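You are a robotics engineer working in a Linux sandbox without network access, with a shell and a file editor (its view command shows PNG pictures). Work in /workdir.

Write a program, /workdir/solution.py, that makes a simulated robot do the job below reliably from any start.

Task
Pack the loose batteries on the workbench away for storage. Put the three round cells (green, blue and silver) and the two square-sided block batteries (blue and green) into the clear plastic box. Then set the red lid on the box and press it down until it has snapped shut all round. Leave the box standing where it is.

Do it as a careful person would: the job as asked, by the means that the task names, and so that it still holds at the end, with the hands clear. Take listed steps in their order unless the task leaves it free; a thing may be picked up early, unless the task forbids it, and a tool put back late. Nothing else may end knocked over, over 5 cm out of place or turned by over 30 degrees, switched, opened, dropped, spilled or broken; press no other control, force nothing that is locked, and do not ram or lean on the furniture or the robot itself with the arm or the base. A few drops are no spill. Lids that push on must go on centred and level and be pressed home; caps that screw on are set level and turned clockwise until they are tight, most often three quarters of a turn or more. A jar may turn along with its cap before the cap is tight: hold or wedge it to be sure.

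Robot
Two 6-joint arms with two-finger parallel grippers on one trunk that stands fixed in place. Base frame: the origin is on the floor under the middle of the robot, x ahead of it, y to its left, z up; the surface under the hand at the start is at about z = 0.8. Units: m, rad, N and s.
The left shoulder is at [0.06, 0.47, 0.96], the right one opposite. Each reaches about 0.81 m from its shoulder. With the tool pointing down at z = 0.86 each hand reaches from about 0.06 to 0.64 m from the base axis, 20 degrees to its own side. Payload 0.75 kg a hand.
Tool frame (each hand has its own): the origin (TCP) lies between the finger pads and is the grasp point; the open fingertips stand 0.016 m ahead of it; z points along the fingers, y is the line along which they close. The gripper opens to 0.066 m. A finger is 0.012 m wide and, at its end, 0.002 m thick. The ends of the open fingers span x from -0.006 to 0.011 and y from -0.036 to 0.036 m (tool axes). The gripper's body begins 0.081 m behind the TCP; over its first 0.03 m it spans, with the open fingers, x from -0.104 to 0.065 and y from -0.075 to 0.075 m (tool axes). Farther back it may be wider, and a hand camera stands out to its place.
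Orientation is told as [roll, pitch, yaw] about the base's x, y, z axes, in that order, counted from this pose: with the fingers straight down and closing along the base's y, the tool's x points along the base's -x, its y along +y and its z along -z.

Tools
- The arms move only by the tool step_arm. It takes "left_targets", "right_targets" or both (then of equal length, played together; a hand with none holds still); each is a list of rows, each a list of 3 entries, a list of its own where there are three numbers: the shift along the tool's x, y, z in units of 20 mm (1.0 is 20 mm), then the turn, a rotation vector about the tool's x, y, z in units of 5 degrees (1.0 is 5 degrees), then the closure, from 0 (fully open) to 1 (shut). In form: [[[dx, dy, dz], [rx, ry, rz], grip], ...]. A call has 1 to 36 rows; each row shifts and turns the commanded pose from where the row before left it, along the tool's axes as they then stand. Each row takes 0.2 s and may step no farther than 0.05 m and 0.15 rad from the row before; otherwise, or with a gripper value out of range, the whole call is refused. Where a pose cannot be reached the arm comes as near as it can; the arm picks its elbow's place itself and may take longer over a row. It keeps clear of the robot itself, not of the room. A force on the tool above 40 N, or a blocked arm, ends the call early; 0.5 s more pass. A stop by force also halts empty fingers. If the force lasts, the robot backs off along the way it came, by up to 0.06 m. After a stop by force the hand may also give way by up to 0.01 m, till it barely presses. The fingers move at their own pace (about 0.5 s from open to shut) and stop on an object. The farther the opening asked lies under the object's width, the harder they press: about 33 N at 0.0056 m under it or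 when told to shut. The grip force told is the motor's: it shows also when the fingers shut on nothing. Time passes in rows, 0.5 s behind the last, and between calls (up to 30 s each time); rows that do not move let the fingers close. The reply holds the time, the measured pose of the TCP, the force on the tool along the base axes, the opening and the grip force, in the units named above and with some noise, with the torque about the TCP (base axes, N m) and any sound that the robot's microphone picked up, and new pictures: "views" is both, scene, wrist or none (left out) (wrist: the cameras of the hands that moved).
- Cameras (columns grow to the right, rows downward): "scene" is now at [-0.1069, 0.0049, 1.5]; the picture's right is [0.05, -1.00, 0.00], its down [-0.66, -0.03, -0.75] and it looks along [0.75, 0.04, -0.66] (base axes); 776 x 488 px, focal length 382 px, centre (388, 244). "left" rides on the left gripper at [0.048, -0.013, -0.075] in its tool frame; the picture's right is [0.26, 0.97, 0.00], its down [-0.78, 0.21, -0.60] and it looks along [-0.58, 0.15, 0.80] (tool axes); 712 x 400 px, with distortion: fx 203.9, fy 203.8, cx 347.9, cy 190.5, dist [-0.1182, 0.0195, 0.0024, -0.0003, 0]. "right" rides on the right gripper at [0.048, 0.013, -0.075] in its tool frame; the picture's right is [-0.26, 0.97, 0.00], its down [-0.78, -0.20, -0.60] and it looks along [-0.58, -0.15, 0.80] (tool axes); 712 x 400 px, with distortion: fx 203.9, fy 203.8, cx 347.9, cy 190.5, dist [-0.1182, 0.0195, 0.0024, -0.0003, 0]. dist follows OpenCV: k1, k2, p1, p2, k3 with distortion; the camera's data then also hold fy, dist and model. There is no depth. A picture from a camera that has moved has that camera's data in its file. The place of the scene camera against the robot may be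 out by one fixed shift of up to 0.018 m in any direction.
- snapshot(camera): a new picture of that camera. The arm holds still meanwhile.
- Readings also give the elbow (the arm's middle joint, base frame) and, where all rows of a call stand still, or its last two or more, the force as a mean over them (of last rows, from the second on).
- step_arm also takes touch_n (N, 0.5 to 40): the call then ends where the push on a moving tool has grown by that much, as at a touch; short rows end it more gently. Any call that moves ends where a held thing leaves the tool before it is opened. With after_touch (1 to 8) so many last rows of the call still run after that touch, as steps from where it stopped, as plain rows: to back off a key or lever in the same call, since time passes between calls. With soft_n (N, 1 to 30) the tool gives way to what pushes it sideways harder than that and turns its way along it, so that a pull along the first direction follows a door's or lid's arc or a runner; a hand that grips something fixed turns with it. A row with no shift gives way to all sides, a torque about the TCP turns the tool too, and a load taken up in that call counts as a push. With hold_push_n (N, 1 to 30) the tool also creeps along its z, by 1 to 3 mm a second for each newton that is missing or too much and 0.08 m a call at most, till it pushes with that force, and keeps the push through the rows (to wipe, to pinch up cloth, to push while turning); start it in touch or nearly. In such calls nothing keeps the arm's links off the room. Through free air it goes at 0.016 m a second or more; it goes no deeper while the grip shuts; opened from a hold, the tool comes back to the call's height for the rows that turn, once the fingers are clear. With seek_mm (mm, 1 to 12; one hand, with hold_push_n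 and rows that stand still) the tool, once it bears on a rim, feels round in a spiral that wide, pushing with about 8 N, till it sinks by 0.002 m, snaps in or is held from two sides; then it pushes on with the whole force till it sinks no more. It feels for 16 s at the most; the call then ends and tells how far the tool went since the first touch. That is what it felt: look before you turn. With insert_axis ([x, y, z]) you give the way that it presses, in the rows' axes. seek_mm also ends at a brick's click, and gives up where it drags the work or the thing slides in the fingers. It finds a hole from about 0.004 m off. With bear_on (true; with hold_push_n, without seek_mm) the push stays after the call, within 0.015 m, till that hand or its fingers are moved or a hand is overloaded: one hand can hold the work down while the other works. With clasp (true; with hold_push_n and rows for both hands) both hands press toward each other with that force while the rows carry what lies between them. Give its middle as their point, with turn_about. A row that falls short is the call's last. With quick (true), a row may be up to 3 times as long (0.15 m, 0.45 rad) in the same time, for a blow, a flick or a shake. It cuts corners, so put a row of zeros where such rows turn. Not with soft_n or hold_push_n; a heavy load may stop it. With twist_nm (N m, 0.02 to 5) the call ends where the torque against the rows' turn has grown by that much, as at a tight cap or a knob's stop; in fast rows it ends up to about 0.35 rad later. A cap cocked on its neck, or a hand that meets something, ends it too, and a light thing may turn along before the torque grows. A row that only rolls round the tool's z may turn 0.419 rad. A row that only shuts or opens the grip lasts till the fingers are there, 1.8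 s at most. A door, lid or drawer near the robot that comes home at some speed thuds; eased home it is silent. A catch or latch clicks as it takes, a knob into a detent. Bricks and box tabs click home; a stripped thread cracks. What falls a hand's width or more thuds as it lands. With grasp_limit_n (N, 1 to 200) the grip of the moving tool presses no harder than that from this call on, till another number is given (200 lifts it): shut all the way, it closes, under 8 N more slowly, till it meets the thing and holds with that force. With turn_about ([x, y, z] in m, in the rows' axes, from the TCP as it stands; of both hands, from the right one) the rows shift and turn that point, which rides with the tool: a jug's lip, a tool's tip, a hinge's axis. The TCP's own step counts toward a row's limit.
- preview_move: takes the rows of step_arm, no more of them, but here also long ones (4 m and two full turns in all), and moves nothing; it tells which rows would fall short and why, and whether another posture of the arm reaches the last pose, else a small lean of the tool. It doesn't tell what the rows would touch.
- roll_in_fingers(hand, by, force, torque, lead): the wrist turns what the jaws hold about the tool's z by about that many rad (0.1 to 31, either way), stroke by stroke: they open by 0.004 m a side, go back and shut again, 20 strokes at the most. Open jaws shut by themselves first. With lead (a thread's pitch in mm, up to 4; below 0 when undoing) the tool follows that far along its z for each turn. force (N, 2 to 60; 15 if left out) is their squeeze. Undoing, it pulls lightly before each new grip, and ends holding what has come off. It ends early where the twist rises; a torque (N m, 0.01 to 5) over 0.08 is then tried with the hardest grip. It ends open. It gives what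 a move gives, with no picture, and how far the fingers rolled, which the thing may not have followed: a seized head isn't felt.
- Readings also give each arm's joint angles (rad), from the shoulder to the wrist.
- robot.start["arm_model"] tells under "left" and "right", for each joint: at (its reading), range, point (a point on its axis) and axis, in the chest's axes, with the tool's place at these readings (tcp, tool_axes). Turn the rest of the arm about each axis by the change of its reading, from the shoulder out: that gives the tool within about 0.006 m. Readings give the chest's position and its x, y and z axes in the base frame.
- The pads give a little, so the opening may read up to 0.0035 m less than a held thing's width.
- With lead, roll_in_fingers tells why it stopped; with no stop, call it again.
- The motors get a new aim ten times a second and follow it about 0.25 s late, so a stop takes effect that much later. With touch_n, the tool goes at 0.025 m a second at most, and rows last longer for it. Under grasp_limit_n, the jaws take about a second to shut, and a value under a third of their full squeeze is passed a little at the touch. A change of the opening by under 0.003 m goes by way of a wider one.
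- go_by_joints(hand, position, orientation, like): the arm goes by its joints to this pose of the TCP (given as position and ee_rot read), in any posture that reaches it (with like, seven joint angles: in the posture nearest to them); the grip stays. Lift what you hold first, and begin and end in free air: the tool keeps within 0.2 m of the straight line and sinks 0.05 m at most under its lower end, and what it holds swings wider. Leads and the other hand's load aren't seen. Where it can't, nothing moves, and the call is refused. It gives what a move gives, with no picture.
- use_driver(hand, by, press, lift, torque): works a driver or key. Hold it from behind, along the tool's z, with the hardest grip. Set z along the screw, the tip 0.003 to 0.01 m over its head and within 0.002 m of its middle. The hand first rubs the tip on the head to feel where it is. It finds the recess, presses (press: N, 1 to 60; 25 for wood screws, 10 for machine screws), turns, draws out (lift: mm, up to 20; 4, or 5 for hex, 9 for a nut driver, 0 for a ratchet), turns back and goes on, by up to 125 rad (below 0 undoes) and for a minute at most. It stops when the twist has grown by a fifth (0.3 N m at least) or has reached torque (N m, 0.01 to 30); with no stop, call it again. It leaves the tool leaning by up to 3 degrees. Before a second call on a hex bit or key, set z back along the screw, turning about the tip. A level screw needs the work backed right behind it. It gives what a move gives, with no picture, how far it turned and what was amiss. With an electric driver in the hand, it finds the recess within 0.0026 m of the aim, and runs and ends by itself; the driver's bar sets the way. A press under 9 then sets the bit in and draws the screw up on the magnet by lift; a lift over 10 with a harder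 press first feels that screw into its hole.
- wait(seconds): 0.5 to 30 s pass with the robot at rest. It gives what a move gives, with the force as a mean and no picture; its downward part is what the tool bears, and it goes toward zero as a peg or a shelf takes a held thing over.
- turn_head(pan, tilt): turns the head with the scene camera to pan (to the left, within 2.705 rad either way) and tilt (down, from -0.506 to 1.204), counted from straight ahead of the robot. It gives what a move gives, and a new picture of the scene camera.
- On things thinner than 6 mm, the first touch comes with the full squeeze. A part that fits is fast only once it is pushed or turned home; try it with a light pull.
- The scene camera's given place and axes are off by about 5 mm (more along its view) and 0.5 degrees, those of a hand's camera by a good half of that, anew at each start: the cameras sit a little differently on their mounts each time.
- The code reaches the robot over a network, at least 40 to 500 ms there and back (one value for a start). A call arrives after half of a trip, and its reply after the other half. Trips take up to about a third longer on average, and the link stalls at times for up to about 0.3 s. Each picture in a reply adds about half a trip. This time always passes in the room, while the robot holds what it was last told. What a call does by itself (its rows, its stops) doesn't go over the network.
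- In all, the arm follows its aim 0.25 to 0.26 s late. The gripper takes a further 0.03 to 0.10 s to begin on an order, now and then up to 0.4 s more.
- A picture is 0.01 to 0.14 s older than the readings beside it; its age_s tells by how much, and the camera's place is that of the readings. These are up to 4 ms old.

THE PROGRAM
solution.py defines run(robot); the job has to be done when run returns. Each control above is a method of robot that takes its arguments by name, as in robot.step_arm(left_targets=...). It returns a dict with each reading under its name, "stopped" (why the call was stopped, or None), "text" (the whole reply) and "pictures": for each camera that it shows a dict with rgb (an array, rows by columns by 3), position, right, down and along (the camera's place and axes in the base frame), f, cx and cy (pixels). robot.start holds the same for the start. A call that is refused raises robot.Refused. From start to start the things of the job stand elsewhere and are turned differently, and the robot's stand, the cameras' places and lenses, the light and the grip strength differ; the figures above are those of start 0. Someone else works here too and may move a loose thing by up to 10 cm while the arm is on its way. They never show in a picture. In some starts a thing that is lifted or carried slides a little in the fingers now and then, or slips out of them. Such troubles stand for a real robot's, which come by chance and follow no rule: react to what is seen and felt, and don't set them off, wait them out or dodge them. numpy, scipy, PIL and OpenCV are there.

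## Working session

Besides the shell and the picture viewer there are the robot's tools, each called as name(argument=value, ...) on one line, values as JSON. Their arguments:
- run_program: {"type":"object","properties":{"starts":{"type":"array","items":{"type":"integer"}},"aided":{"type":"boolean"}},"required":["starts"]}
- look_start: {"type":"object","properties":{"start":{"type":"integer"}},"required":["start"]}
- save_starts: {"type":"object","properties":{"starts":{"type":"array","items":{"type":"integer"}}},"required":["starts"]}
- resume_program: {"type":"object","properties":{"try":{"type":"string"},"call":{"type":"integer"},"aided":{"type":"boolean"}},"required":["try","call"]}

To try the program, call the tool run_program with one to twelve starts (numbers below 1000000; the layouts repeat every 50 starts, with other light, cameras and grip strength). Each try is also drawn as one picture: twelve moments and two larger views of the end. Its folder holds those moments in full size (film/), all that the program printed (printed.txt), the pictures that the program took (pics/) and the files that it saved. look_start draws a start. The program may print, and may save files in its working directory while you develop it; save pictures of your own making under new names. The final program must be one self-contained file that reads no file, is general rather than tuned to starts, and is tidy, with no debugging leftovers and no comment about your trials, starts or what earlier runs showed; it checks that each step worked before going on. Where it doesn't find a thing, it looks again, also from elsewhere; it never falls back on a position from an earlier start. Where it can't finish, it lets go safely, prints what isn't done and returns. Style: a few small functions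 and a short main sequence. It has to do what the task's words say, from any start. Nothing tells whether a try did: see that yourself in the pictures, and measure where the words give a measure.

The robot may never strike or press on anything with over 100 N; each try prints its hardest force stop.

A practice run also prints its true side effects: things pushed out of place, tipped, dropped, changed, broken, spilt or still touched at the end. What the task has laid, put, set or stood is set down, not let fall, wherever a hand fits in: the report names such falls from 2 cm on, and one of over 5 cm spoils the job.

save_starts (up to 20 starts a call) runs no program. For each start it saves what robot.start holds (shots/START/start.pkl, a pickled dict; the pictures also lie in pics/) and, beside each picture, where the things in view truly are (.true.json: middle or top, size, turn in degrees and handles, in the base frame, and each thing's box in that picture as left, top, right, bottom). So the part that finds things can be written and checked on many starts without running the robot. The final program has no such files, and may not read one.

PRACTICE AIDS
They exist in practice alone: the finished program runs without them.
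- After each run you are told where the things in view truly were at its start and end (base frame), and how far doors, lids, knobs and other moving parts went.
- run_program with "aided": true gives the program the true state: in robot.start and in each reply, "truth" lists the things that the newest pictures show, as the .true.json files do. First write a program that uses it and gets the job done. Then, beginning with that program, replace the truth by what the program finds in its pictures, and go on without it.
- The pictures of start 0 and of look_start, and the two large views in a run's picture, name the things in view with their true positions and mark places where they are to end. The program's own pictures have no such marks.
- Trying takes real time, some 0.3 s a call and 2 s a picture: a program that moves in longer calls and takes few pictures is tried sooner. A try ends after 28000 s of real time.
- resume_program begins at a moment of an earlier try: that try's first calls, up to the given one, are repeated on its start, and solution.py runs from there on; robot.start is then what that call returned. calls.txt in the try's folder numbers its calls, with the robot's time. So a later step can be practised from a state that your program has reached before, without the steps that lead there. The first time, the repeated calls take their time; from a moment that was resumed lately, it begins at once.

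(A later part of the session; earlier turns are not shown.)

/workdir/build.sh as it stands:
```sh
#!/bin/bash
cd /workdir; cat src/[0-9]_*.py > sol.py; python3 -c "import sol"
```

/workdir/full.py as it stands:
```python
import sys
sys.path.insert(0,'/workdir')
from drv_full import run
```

```bash
cd /workdir && cat src/7_*.py src/8_*.py src/9_*.py; cat drv_full.py sm.py
```

```text
# ---------------------------------------------------------------- the batteries

def strain(q):
    """Cost of postures: infinite out of reach, and growing as the arm stretches or its wrist straightens."""
    cost = 2 * ramp(q[..., 2], 1.2, 0.8) ** 2 + ramp(abs(q[..., 4]), 0.6, 0.2) + ramp(abs(q[..., 5]), 2.6, 3)
    return np.where(reachable(q), cost, np.inf)


def squeeze(clearance, wanted):
    """Cost of having less room than wanted."""
    return (np.maximum(wanted - clearance, 0) / (2.5 * MM)) ** 2


def grasps(battery):
    """Tool poses that hold a battery across a level axis, its width in each, and their costs."""
    middle, axes = battery.pose[:3, 3], battery.pose[:3, :3].T
    tilts = (-12, 0, 12) if isinstance(battery, Cell) else (0,)
    level = [k for k in (0, 1) if abs(axes[k, 2]) < 0.5]
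    k, sense, lean, tilt = grid(level, (1, -1), range(-56, 57, 8), tilts).T
    across, lean, tilt = axes[k.astype(int)] * sense[:, None], lean * DEG, tilt * DEG
    height = np.maximum(middle[2] - 4.5 * MM + (middle[2] > TABLE + 0.015) * 8 * MM, TABLE + 1.5 * MM + 5 * MM * abs(np.sin(lean)))
    tools = (pose(middle * [1, 1, 0] + np.outer(height, Z)) @ spin(Z, np.arctan2(-across[:, 0], across[:, 1]))
             @ spin(X, tilt) @ aim(0, lean) @ pose(-TIP))
    return tools, 2 * np.where(k, battery.b, battery.a), (lean / 0.6) ** 2 + (tilt / 0.15) ** 2


def berths(rig, battery, lying):
    """Poses for a battery just over the floor of the box, and their costs: cells go to one end, blocks to the other."""
    box, cell = rig.box, isinstance(battery, Cell)
    x, y, yaw, roll = (grid(range(-52, 53, 2), (0,), (80, 90, 100, 260, 270, 280), (-24, -12, 0, 12, 24)) if cell else
                       grid(range(-56, 57, 4), range(-18, 19, 6), range(0, 360, 30), (0,))).T
    lengthwise = lying[:3, 2 if abs(lying[2, 2]) < 0.5 else 0]
    stance = spin(Z, -np.arctan2(lengthwise[1], lengthwise[0])) @ pose(-lying[:3, 3]) @ lying
    height = lying[2, 3] - box.pose[2, 3] + 8 * MM
    poses = box.pose @ pose(np.c_[x, y, 0 * x] * MM + Z * height) @ spin(Z, yaw * DEG) @ stance @ spin(Z, roll * DEG)
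    body = carried(poses, np.vstack([along(closed(battery.ring(z)), 5 * MM)[0] for z in np.linspace(-battery.h, battery.h, 7)]))
    room = np.min([thing.distance(body) for thing in rig.known() if thing is not battery], axis=(0, 2))
    far_end = np.sign(box.pose[:3, 0] @ (box.pose[:3, 3] - rig.left.shoulder))
    costs = squeeze(room, 6.5 * MM) + (roll / 30) ** 2 + (-0.12 if cell else 0.05) * far_end * x - 0.03 * abs(y)
    keep = room > min(MM, room.max() - 2 * MM)
    return poses[keep], costs[keep] - costs[keep].min()


def best_berth(arm, battery, width, tools, costs, limit):
    """Cost and tool pose of the best way to set a battery down, if one is cheaper than the limit."""
    costs, best = costs + strain(arm.joints(tools)) + 0.1 * strain(arm.joints(raised(tools, HOVER))), None
    harmless = [other for other in arm.rig.batteries if other is battery or isinstance(other, Cell)]
    for batch in np.array_split(np.argsort(costs), 1 + len(costs) // 60):
        if costs[batch[0]] < limit:
            totals = costs[batch] + squeeze(arm.clearance(tools[batch], width + 0.005, harmless), 9 * MM)
            if totals.min() < limit:
                limit, best = totals.min(), tools[batch[totals.argmin()]]
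    return limit, best


def plan_grasp(rig, battery):
    """The best arm, grasp and width for taking a battery and setting it down in the box."""
    tools, widths, grasp_costs = grasps(battery)
    places, place_costs = berths(rig, battery, battery.pose)
    options = []
    for arm in rig.arms:
        q = arm.joints(tools)
        costs = grasp_costs + strain(q) + 0.1 * strain(arm.joints(raised(tools, HOVER))) + 0.2 * norm(q - arm.q, axis=1)
        options += [(cost + squeeze(arm.clearance(tool, width + 0.018, [battery]), 6 * MM), arm, tool, width)
                    for cost, tool, width in zip(costs, tools, widths) if cost < np.inf]
    best, plan = 50, None
    for cost, arm, tool, width in sorted(options, key=lambda option: option[0]):
        more, place = best_berth(arm, battery, width, places @ inv(battery.pose) @ tool, place_costs, best - cost)
        if place is not None:
            best, plan = cost + more, (arm, tool, width)
    if plan is None:
        raise Trouble(f"no way to take the {battery.name} to the box")
    return plan


def find_battery(rig, battery):
    """Search for a battery. One that was last over the box and shows nowhere lies hidden in it."""
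    try:
        find(rig, battery)
    except Missing:
        if not rig.box.spans(battery):
            raise
        battery.pose, battery.astray = raised(battery.pose, TABLE + 0.015 - battery.pose[2, 3]), False


def hovers(arm, T):
    return norm(gap(arm.tool(), raised(T, HOVER)) * [1, 1, 1, 0.03, 0.03, 0.03]) < 0.02


def take_battery(rig, battery):
    """Bring a hand over a battery, looking and planning anew until it lies under that hand, and lift it."""
    for looks in range(5):
        if battery.astray:
            find_battery(rig, battery)
        if rig.box.holds(battery):
            return None
        arm, grasp, width = plan_grasp(rig, battery)
        if looks and hovers(arm, grasp):
            arm.opening = width + 0.018
            arm.move(raised(grasp, HOVER))
            arm.settle(raised(grasp, 0.025), 2 * MM)
            arm.settle(grasp, 2 * MM, free=False)
            arm.seize(battery, width)
            arm.move(raised(grasp, 0.03))
            return arm
        rig.other(arm).park()
        arm.opening = OPEN
        arm.travel(arm.joints(raised(grasp, HOVER)))
        locate(glance(rig, arm), battery)
    raise Trouble(f"the {battery.name} does not lie still")


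def track_box(rig, views):
    """Update the box and the batteries in it."""
    inside = [(battery, inv(rig.box.pose) @ battery.pose) for battery in rig.batteries if rig.box.holds(battery)]
    if not locate(views, rig.box, reach=0.15):
        find(rig, rig.box)
    for battery, berth in inside:
        battery.pose = rig.box.pose @ berth


def stow_battery(rig, arm):
    """Bring the held battery over the box, looking and planning anew until the box stands under it, and set it down."""
    battery, width = arm.held, arm.width + MM
    for looks in range(5):
        places, costs = berths(rig, battery, arm.source @ arm.hold)
        _, place = best_berth(arm, battery, width, places @ inv(arm.hold), costs, 60)
        if place is None:
            break
        if looks and hovers(arm, place):
            return arm.put_down(place, 0.006)
        arm.travel(arm.joints(raised(place, HOVER)))
        track_box(rig, glance(rig, arm))
    raise Trouble(f"no way to set the {battery.name} down in the box")


def check_contents(rig, arm, newest):
    """Look where the batteries lie in the box. If the newest does not show there, it is searched for."""
    views = inspect(rig, arm, rig.box.pose[:3, 3], 0.2) + [rig.look(rig.head)]
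    track_box(rig, views)
    for battery in filter(rig.box.holds, rig.batteries):
        if not locate(views, battery, reach=0.035) and battery is newest:
            find_battery(rig, battery)
        battery.astray = False


def pack(rig):
    """Put the batteries into the box. One that gives trouble goes to the end of the queue."""
    while loose := [battery for battery in rig.batteries if not rig.box.holds(battery)]:
        rig.batteries.sort(key=lambda battery: battery is loose[0])
        if arm := take_battery(rig, loose[0]):
            stow_battery(rig, arm)
            check_contents(rig, arm, loose[0])
        if not rig.box.holds(loose[0]):
            raise Trouble(f"the {loose[0].name} did not end up in the box")


# ---------------------------------------------------------------- the lid

BITE, CARRY = 0.0105, 0.91
SPOTS = grid((0, 40, -40), (0,), (6,)) * MM

# The lid fits the rim within a millimetre, so it is hooked over the far end and then over the far side of the box.
LANDING = ((4, 4, 22, 4.5, 0), (4, 4, 13, 4.5, 0), (-2, 4, 13, 4.5, 0), (-3.5, 4, 5.5, 2, 7),
           (-4, -3.5, 5.5, 2, 7), (-4.5, -4.5, 5.5, 5, 2))


class Pinch:
    """A way to move the lid by a corner, one finger on top and one under its skirt; it is too wide to grasp across.

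    To keep the hand off the bench the fingers come in pitched down. They hold firmly only once the corner
    has been raised, with the far end still resting, so that the lid lies flat between them.
    """

    def __init__(self, lid, start, goal, arm, bend, corner, angle, roll):
        self.start, self.goal, self.arm, self.bend, self.corner, self.roll = start, goal, arm, bend, corner, roll
        outward = corner * [np.cos(angle), np.sin(angle), 0]
        self.heading = np.arctan2(-outward[1], -outward[0])
        self.edge = pose(corner * [lid.a - lid.r, lid.b - lid.r, 0] + lid.r * outward - lid.h * Z)
        self.far_end = pose(-corner * 0.06 * X - lid.h * Z)
        self.flat = self.grasp(5 * DEG)

    def grasp(self, pitch):
        width = (0.0145 + BITE * np.sin(pitch)) / np.cos(pitch)
        return (self.edge @ aim(self.heading, np.pi / 2 - pitch, self.roll)
                @ pose(np.sign(self.roll) * width / 2 * Y + BITE * Z - TIP))

    def entry(self, resting, short=0):
        """The tool as it comes to the lid where that rests."""
        low = ramp(resting[2, 3] - TABLE, 0.05, 0.016)
        return resting @ self.grasp((20 + 20 * low) * DEG) @ pose(-short * Z)

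    def tipped(self, resting):
        """The lid with its corner raised from where it rests."""
        lift = 0.02 + max(0, TABLE + 0.05 - resting[2, 3])
        return resting @ self.far_end @ spin(Y, -self.corner[0] * lift / 0.138) @ inv(self.far_end)

    def landing(self, lengthwise, across, height, end_dip, side_dip):
        """The goal, shifted (mm) and dipped (degrees) away from the held corner, which is raised."""
        shift = Z * height - self.corner * [lengthwise, across, 0]
        dip = np.cross(self.corner * [end_dip, side_dip, 0], Z)
        return self.goal @ self.edge @ pose(shift * MM, dip * DEG) @ inv(self.edge)

    def passage(self):
        """Tool poses that carry the lid from over its start to over its goal."""
        A, B = (pose([*T[:2, 3], CARRY], Z * np.arctan2(T[1, 0], T[0, 0])) for T in (self.start, self.goal))
        return nudged(A, np.outer(np.linspace(0, 1, 16), gap(A, B))) @ inv(A) @ self.tipped(A) @ self.flat

    def onto_box(self):
        return self.goal[2, 3] > TABLE + 0.058

    def cost(self):
        arm, lid, box = self.arm, self.arm.rig.lid, self.arm.rig.box
        last = (self.landing(*LANDING[-1]) if self.onto_box() else self.tipped(self.goal)) @ self.flat
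        tools = np.array([self.entry(self.start, 0.03), self.entry(self.start), self.tipped(self.start) @ self.flat,
                          *self.passage(), last, last @ pose(-0.03 * Z)])
        path = arm.joints(tools, self.bend)
        cost = strain(path).max() + (abs(np.diff(path, axis=0)).max() / 0.5) ** 4
        if cost == np.inf:
            return cost
        body = arm.rig.clearance(carried(tools, HAND_BODY), arm, [lid]).min()
        fingers = min(arm.clearance(tools[1], 0.018, [lid]), box.beside(carried(inv(box.pose) @ tools[1], TIP[None])[0]))
        return cost + (self.bend < 0) + squeeze(body, 14 * MM) + squeeze(fingers, 3 * MM)


def best_pinch(rig, start, goals):
    pinches = [Pinch(rig.lid, start, *options) for options in itertools.product(
        goals, rig.arms, (1, -1), grid((1, -1), (1, -1), (0,)), np.arange(28, 53, 8) * DEG, (np.pi / 2, -np.pi / 2))]
    costs = [pinch.cost() for pinch in pinches]
    return min(costs), pinches[np.argmin(costs)]


def seats(rig):
    """The two poses of the lid on the rim of the box, the nearer first."""
    poses = rig.box.pose @ pose(Z * (rig.box.h + rig.lid.h)) @ spin(Z, np.array([0, np.pi]))
    return sorted(poses, key=lambda T: -T[:3, 0] @ rig.lid.pose[:3, 0])


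def plan_lid(rig):
    """The next move of the lid: onto the box or, where no arm can do that well, round on the spot first."""
    best, plan = best_pinch(rig, rig.lid.pose, seats(rig))
    for turn in np.array([-30, 30, -55, 55, -80, 80]) * DEG:
        if best > 5 and not rig.box.spans(rig.lid):
            between = rig.lid.pose @ spin(Z, turn)
            cost, pinch = best_pinch(rig, rig.lid.pose, [between])
            cost += 4 + best_pinch(rig, between, seats(rig))[0]
            if cost < best:
                best, plan = cost, pinch
    if best > 40:
        raise Trouble("no way to take the lid to the box")
    return plan


def take_lid(rig, pinch):
    arm, lid = pinch.arm, rig.lid
    arm.opening = 0.036
    arm.travel(arm.joints(raised(pinch.entry(lid.pose, 0.03), HOVER), pinch.bend))
    confirm([rig.look(rig.head)], lid)
    arm.settle(raised(pinch.entry(lid.pose, 0.03), 0.01), 3 * MM)
    fit([rig.look(arm)], [lid], spread=np.repeat([2 * MM, 0.5 * DEG], 3), reaches=(10, 6, 4, 3, 2))
    arm.settle(pinch.entry(lid.pose, 0.015))
    arm.settle(pinch.entry(lid.pose), step=0.005, free=False)
    arm.grip(0, force=3, pause=7)
    arm.move(pinch.tipped(lid.pose) @ pinch.flat, step=0.004, free=False)
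    lid.pose = arm.tool() @ inv(pinch.flat)
    arm.seize(lid, 2 * lid.h)
    arm.move(pinch.passage()[0], step=0.006)


def fit_lid(views, lid):
    """Fit the lid's pose with its tilt, and then mask it in the views."""
    loose = [view.loosened() for view in views]
    fit(loose, [lid], [view.eye for view in loose], np.repeat([0.005, 0.1], 3), (12, 10, 8, 6, 4, 3, 2, 2))
    confirm(loose, lid)
    for view in views:
        view.hide(carried(lid.pose, lid.corners))


def glimpse_box(rig, views):
    """Under the lid the box shows poorly, so it is updated only if it has clearly moved."""
    twin = copy.copy(rig.box)
    if locate(views, twin, reach=0.15) and norm(gap(twin.pose, rig.box.pose)[:3]) > 0.004:
        track_box(rig, views)


def watch_lid(rig, arm):
    """See with all cameras how the lid sits in the fingers."""
    views = [rig.look(eye) for eye in (rig.head, rig.other(arm), arm)]
    fit_lid(views, rig.lid)
    arm.hold = inv(arm.tool()) @ rig.lid.pose
    return views[:2]


def hook_on(rig, pinch):
    arm = pinch.arm
    glimpse_box(rig, watch_lid(rig, arm))
    if norm(gap(pinch.goal, seats(rig)[0]) * [1, 1, 1, 0, 0, 0.1]) > 0.03:
        raise Trouble("the box was moved")
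    pinch.goal = seats(rig)[0]
    first, *others = (pinch.landing(*stage) for stage in LANDING)
    arm.move(first @ inv(arm.hold))
    watch_lid(rig, arm)
    arm.settle(first @ inv(arm.hold))
    for stage in others:
        arm.move(stage @ inv(arm.hold), step=0.003, free=False)
    arm.let_go(0.006)


def move_lid(rig):
    pinch = plan_lid(rig)
    arm = pinch.arm
    take_lid(rig, pinch)
    arm.follow(arm.joints(pinch.passage(), pinch.bend))
    inspect(rig, rig.other(arm), rig.lid.pose[:3, 3], dip=35 * DEG)
    if pinch.onto_box():
        hook_on(rig, pinch)
    else:
        watch_lid(rig, arm)
        arm.put_down(pinch.tipped(pinch.goal) @ inv(arm.hold), OPEN)


def stroke(rig, spot, depth, shifts=()):
    """Bear on a spot with shut fingers, then go through some shifts. The arm yields outward, so it is aimed inward."""
    options = []
    for arm, lean in itertools.product(rig.arms, np.arange(0, 41, 5) * DEG):
        outward = unit((spot - arm.shoulder) * [1, 1, 0])
        tool = pose(spot) @ aim(np.arctan2(outward[1], outward[0]), lean) @ pose(-TIP)
        options.append((strain(arm.joints(tool)) + (lean / 0.5) ** 2, arm, tool, outward))
    _, arm, tool, outward = min(options, key=lambda option: option[0])
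    rig.other(arm).park()
    arm.opening = 0
    arm.travel(arm.joints(raised(tool, 0.04)))
    arm.settle(raised(tool, 0.012), 3 * MM)
    tool = pose(-depth * (Z + 0.2 * outward)) @ tool
    arm.move(tool, step=0.008, free=False)
    for shift in shifts:
        arm.move(pose(shift) @ tool, step=0.003, free=False)
    arm.move(raised(arm.tool(), 0.04), free=False)


def ease_in(rig, depth):
    """Slide a lid that is caught on the rim toward its place and its high side, and waggle it there."""
    spots = carried(rig.lid.pose, SPOTS)
    misses = (carried(seats(rig)[0], SPOTS) - spots) * [1, 1, 0]
    k = np.argmax(norm(misses, axis=1) + [0.003, 0, 0])
    uphill = -rig.lid.pose[:3, 2] * [1, 1, 0]
    shift = misses[k] + 0.008 * uphill / max(norm(uphill), 2 * DEG)
    aside = 0.003 * np.cross(unit(shift), Z)
    stroke(rig, spots[k], depth, (shift, shift + aside, shift - aside))


def look_at_lid(rig):
    views = find(rig, rig.lid)
    fit_lid(views, rig.lid)
    (glimpse_box if rig.box.spans(rig.lid) else track_box)(rig, views)


def seated(rig):
    """Whether the lid lies on the box with no side caught on the rim."""
    corners = carried(inv(rig.box.pose) @ rig.lid.pose, rig.lid.corners)
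    return norm(corners.mean(0)[:2]) < 0.02 and corners[:, 2].max() < rig.box.h + 0.0125


def cover(rig):
    """Move the lid until it is seen to be seated on the box."""
    depths = itertools.cycle((0.005, 0.007, 0.01))
    for _ in range(7):
        look_at_lid(rig)
        if seated(rig):
            return
        if (abs(carried(inv(seats(rig)[0]) @ rig.lid.pose, SPOTS) - SPOTS) < (0.01, 0.025, 0.02)).all():
            ease_in(rig, next(depths))
        else:
            move_lid(rig)
        rest(rig)
    raise Trouble("the lid does not seat")


def press(rig):
    """Press on the middle of the lid and toward each end, ever harder, until it has snapped and lies flat."""
    for depth in (0.018, 0.024, 0.03):
        if not seated(rig):
            cover(rig)
        for spot in carried(rig.lid.pose, SPOTS):
            stroke(rig, spot, depth)
        look_at_lid(rig)
        if rig.snaps and seated(rig):
            return
    raise Trouble("the lid did not snap shut")


# ---------------------------------------------------------------- the job

def rest(rig):
    """Put back whatever is held, and bring the hands to their rest places."""
    for arm in sorted(rig.arms, key=lambda arm: -arm.tool()[2, 3]):
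        if arm.held:
            arm.put_back()
        elif arm.clearance(arm.tool()) < 0.01:
            arm.let_go(0.012)
        arm.park()


def attempt(rig, step, tries):
    """Try a step, from the rest places, until it works."""
    for _ in range(tries):
        try:
            rest(rig)
            step(rig)
            return True
        except (Trouble, rig.robot.Refused) as trouble:
            print(f"{step.__name__}: {trouble}")
    return False


def run(robot):
    rig = Rig(robot)
    if not (attempt(rig, survey, 6) and attempt(rig, pack, 14)):
        print("Not done: the batteries are not all in the box, and the lid is not on.")
    elif not attempt(rig, cover, 5):
        print("Not done: the lid is not on the box.")
    elif not attempt(rig, press, 2):
        print("Not done: the lid has not snapped shut.")
    attempt(rig, rest, 3)
import sys,os,glob
sys.path.insert(0,'/workdir')
import sol
from rec import *
def hook(robot):
    rec=Rec(robot);watch(sol,rec)
    oi=sol.Rig.__init__
    def init(self,r): oi(self,r);rec.rig=self
    sol.Rig.__init__=init
    old=sol.Arm.follow
    def follow(self,*a,**k):
        old(self,*a,**k);lid=rec.rig.lid
        if rec.T and lid.pose is not None and self.tool()[2,2]>-.8 and np.linalg.norm(self.tool()[:3,3]-lid.pose[:3,3])<0.11 and abs(self.tool()[2,3]-lid.pose[2,3])<.03:
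            rec.snapshot(camera=self.name);lidrel(rec)
    sol.Arm.follow=follow
    of=sol.fit
    def fit(views,things,*a,**k):
        p=things[0].pose;of(views,things,*a,**k);t=things[0];g=sol.gap(p,t.pose)
        if 'spread' in k: log('  fit',rec.n,'pic',rec.np-1,t.name,'by',(g[:3]*1e3).round(1),np.degrees(g[3:]).round(1),describe(sol,rec,t),['%d/%d'%tuple(v.support(t)) for v in views])
    sol.fit=fit
    oc=sol.confirm
    def confirm(views,t):
        log('  conf',rec.n,t.name,'%.2f'%sol.support(views,t),['%d/%d'%tuple(v.support(t)) for v in views]);oc(views,t)
    sol.confirm=confirm
    def pr(*a): log('PRINT',rec.n,*a);print(*a)
    sol.print=pr
    oa=sol.attempt
    def attempt(rig,step,n):
        ok=oa(rig,step,n);log('STEP',step.__name__,ok,rec.n,'t',rec.last['time']);inbox(rec)
        if rec.T: lidrel(rec,step.__name__)
        pickle.dump(state(rig),open(step.__name__+'.pkl','wb'));return ok
    sol.attempt=attempt
    return rec
def resume(robot,run,name):
    rec=hook(robot);rig=sol.Rig(rec);restore(sol,rig,pickle.load(open(f'/workdir/runs/{run}/{name}.pkl','rb')));rec.snapshot(camera='scene');return rec,rig
def run(robot): sol.run(hook(robot))
def resume_at(robot,run,call):
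    rec=hook(robot);rig=sol.Rig(rec);st=None
    with open(f'/workdir/runs/{run}/log.pkl','rb') as f:
        while True:
            try: l=pickle.load(f)
            except EOFError: break
            if l['n']>call: break
            st=l['state']
    restore(sol,rig,st);rec.snapshot(camera='scene');log('STEP pack');return rec,rig
import sys,glob,re
# summary of a batch: sm.py RUN
for d in sorted(glob.glob(f'runs/{sys.argv[1]}_start*'),key=lambda d:int(d.split('start')[1])):
    L=open(d+'/log.txt').read().split('\n');o=[]
    for l in L:
        if l.startswith('STEP'): w=l.split();o.append(f'{w[1]}{"" if w[2]=="True" else "-FAIL"}@{w[3]}')
        elif l.startswith('PRINT'): o.append('<'+l[6:90]+'>')
        elif l.startswith('  !') and 'heard' in l: o.append(l.split()[1]+':'+','.join(re.findall(r'heard: ([\w, ]+)',l)))
    b=[l for l in L if l.startswith('#L')]
    print(d[5:],*o,re.sub(' +',' ',b[-1][8:60]) if b else '')
```

```bash
cd /workdir && ./build.sh && cp full.py solution.py && cat rec.py
```

```text
"""Development wrapper: logs every call, reading, picture and truth."""
import pickle,builtins,traceback,time,numpy as np
np.set_printoptions(precision=4,suppress=True,linewidth=200)
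def log(*a):
    with open('log.txt','a') as f: builtins.print(*a,file=f)
class Rec:
    def __init__(s,robot):
        s.robot=robot;s.rig=None;s.start=robot.start;s.Refused=robot.Refused;s.n=0;s.np=0;s.last={k:v for k,v in robot.start.items() if k!='pictures'};s.T={};s.truth(robot.start);s.f=open('log.pkl','wb')
    def truth(s,r):
        for t in r.get('truth') or []:
            n=t['name']
            if 'block' in n:
                c=[k for k in s.T if 'block' in k];d=[np.linalg.norm(np.subtract(s.T[k]['centre'],t['centre'])) for k in c]
                n=c[int(np.argmin(d))] if len(c)==2 or (c and d[0]<0.01) else 'block%d'%len(c)
            s.T[n]=t
    def __getattr__(s,name):
        def call(**k):
            r=getattr(s.robot,name)(**k);s.n+=1;s.truth(r)
            if 'left_position' in r: s.last={a:v for a,v in r.items() if a!='pictures'}
            extra=[l for l in r.get('text','').split('\n') if l and not l.startswith(('time','left_','right_','chest','head','left joints','right joints'))]
            if name=='step_arm' and (extra or r.get('stopped')): log('  !',s.n,name,r.get('stopped'),extra)
            for c,p in (r.get('pictures') or {}).items():
                pickle.dump(dict(cam=c,pic=p,r=s.last,T=dict(s.T),n=s.n,state=state(s.rig) if s.rig else None),s.f);s.f.flush();s.np+=1
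            return r
        return call
def load(path):
    out=[]
    with open(path,'rb') as f:
        while True:
            try: out.append(pickle.load(f))
            except EOFError: return out
def watch(sol,rec):
    old=sol.Arm.follow
    def follow(self,path,free=True,pause=1,**k):
        q0=self.q.copy();L=self.learnt.copy()
        try: old(self,path,free,pause,**k)
        finally:
            e=sol.gap(self.tool(path[-1]),self.tool())
            log('    mv',rec.n,self.name[0],self.tool()[:3,3],'e',(e[:3]*1e3).round(1),np.degrees(e[3:]).round(1),'q',self.q.round(2),'F',rec.last[self.name+'_contact_force'],'w',self.width,'t',rec.last['time'])
            if free:
                with open('band.txt','a') as f: builtins.print(self.side,*path[-1],*((path[-1]-[q0,*path][-2])*len(path)),*(self.q-path[-1]),*L.ravel(),len(path),file=f)
    sol.Arm.follow=follow
    oldl=sol.locate;oldm=sol.match
    def match(*a):
        s,p=oldm(*a);rec.score=max(s,rec.score);return s,p
    def locate(views,thing,*a,**k):
        rec.score=0;t0=time.time();ok=oldl(views,thing,*a,**k)
        log('  loc',rec.n,'pic',rec.np-1,thing.name,ok,'%.2f'%rec.score,describe(sol,rec,thing),['%d/%d'%tuple(v.support(thing)) for v in views] if thing.pose is not None else '','%.1fs'%(time.time()-t0));return ok
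    sol.locate=locate;sol.match=match
def true_thing(rec,t):
    n={'Lid':'lid','Box':'clear spares box','Dish':'steel parts dish','Cell':t.colour+' rechargeable cell'}.get(type(t).__name__)
    c=[v for k,v in rec.T.items() if (k==n if n else 'block' in k)]
    return min(c,key=lambda v:np.linalg.norm(v['centre']-t.pose[:3,3])) if c else None
def describe(sol,rec,t):
    if t.pose is None: return 'none'
    cell=isinstance(t,sol.Cell);v=t.pose[:3,2*cell];y=np.degrees(np.arctan2(v[1],v[0]))+90*cell;tr=true_thing(rec,t)
    s='%s yaw %.1f tilt %.1f'%(t.pose[:3,3].round(4),y,np.degrees(np.arccos(np.clip(t.pose[2,2],-1,1))))
    return s+(' ERR %s %.1f tt %s'%(((t.pose[:3,3]-tr['centre'])*1e3).round(1),(y-tr.get('yaw',0)+90)%180-90,tr.get('tilt')) if tr else '')
def inbox(rec):
    if 'clear spares box' not in rec.T: return
    b=rec.T['clear spares box'];a=np.radians(b['yaw']);R=np.array([[np.cos(a),np.sin(a),0],[-np.sin(a),np.cos(a),0],[0,0,1]])
    log('## box',b['centre'],b['yaw'],b.get('tilt'),*[(k[:6],(R@np.subtract(t['centre'],[*b['centre'][:2],.8])*1e3).round().astype(int).tolist(),int((t.get('yaw',0)-b['yaw']+90)%180-90),t.get('tilt')) for k,t in rec.T.items() if 'cell' in k or 'block' in k or k=='lid'])

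def state(rig):
    return dict(arms=[dict(error=a.error.copy(),mount=a.mount.copy(),learnt=a.learnt.copy(),opening=a.opening,command=a.command,command_q=a.command_q,hold=a.hold,held=a.held.name if a.held else None) for a in rig.arms],head=(rig.head.told,rig.head.error.copy()) if getattr(rig,'head',None) else None,things={t.name:t.pose for t in (rig.lid,rig.dish,rig.box,*rig.batteries)})
def restore(sol,rig,st):
    for t in (rig.lid,rig.dish,rig.box,*rig.batteries): t.pose=st['things'][t.name]
    for a,d in zip(rig.arms,st['arms']):
        a.__dict__.update(d);a.held={t.name:t for t in (rig.lid,rig.dish,rig.box,*rig.batteries)}.get(d['held'])
    if st['head']: rig.head=object.__new__(sol.Head) if getattr(rig,'head',None) is None else rig.head;rig.head.told,rig.head.error=st['head']
def lidrel(rec,tag=''):
    if 'lid' not in rec.T or 'clear spares box' not in rec.T: return
    b,t=rec.T['clear spares box'],rec.T['lid'];a=np.radians(b['yaw']);R=np.array([[np.cos(a),np.sin(a),0],[-np.sin(a),np.cos(a),0],[0,0,1]])
    log('#L',tag,(R@np.subtract(t['centre'],b['centre'])*1e3).round(1),'dyaw',(t['yaw']-b['yaw']+90)%180-90,'tilt',t['tilt'],t['foot_top_z'],'lid',t['centre'],t['yaw'],'box',b['centre'],b['yaw'],b['tilt'],'dish',rec.T.get('steel parts dish',{}).get('centre'))
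```

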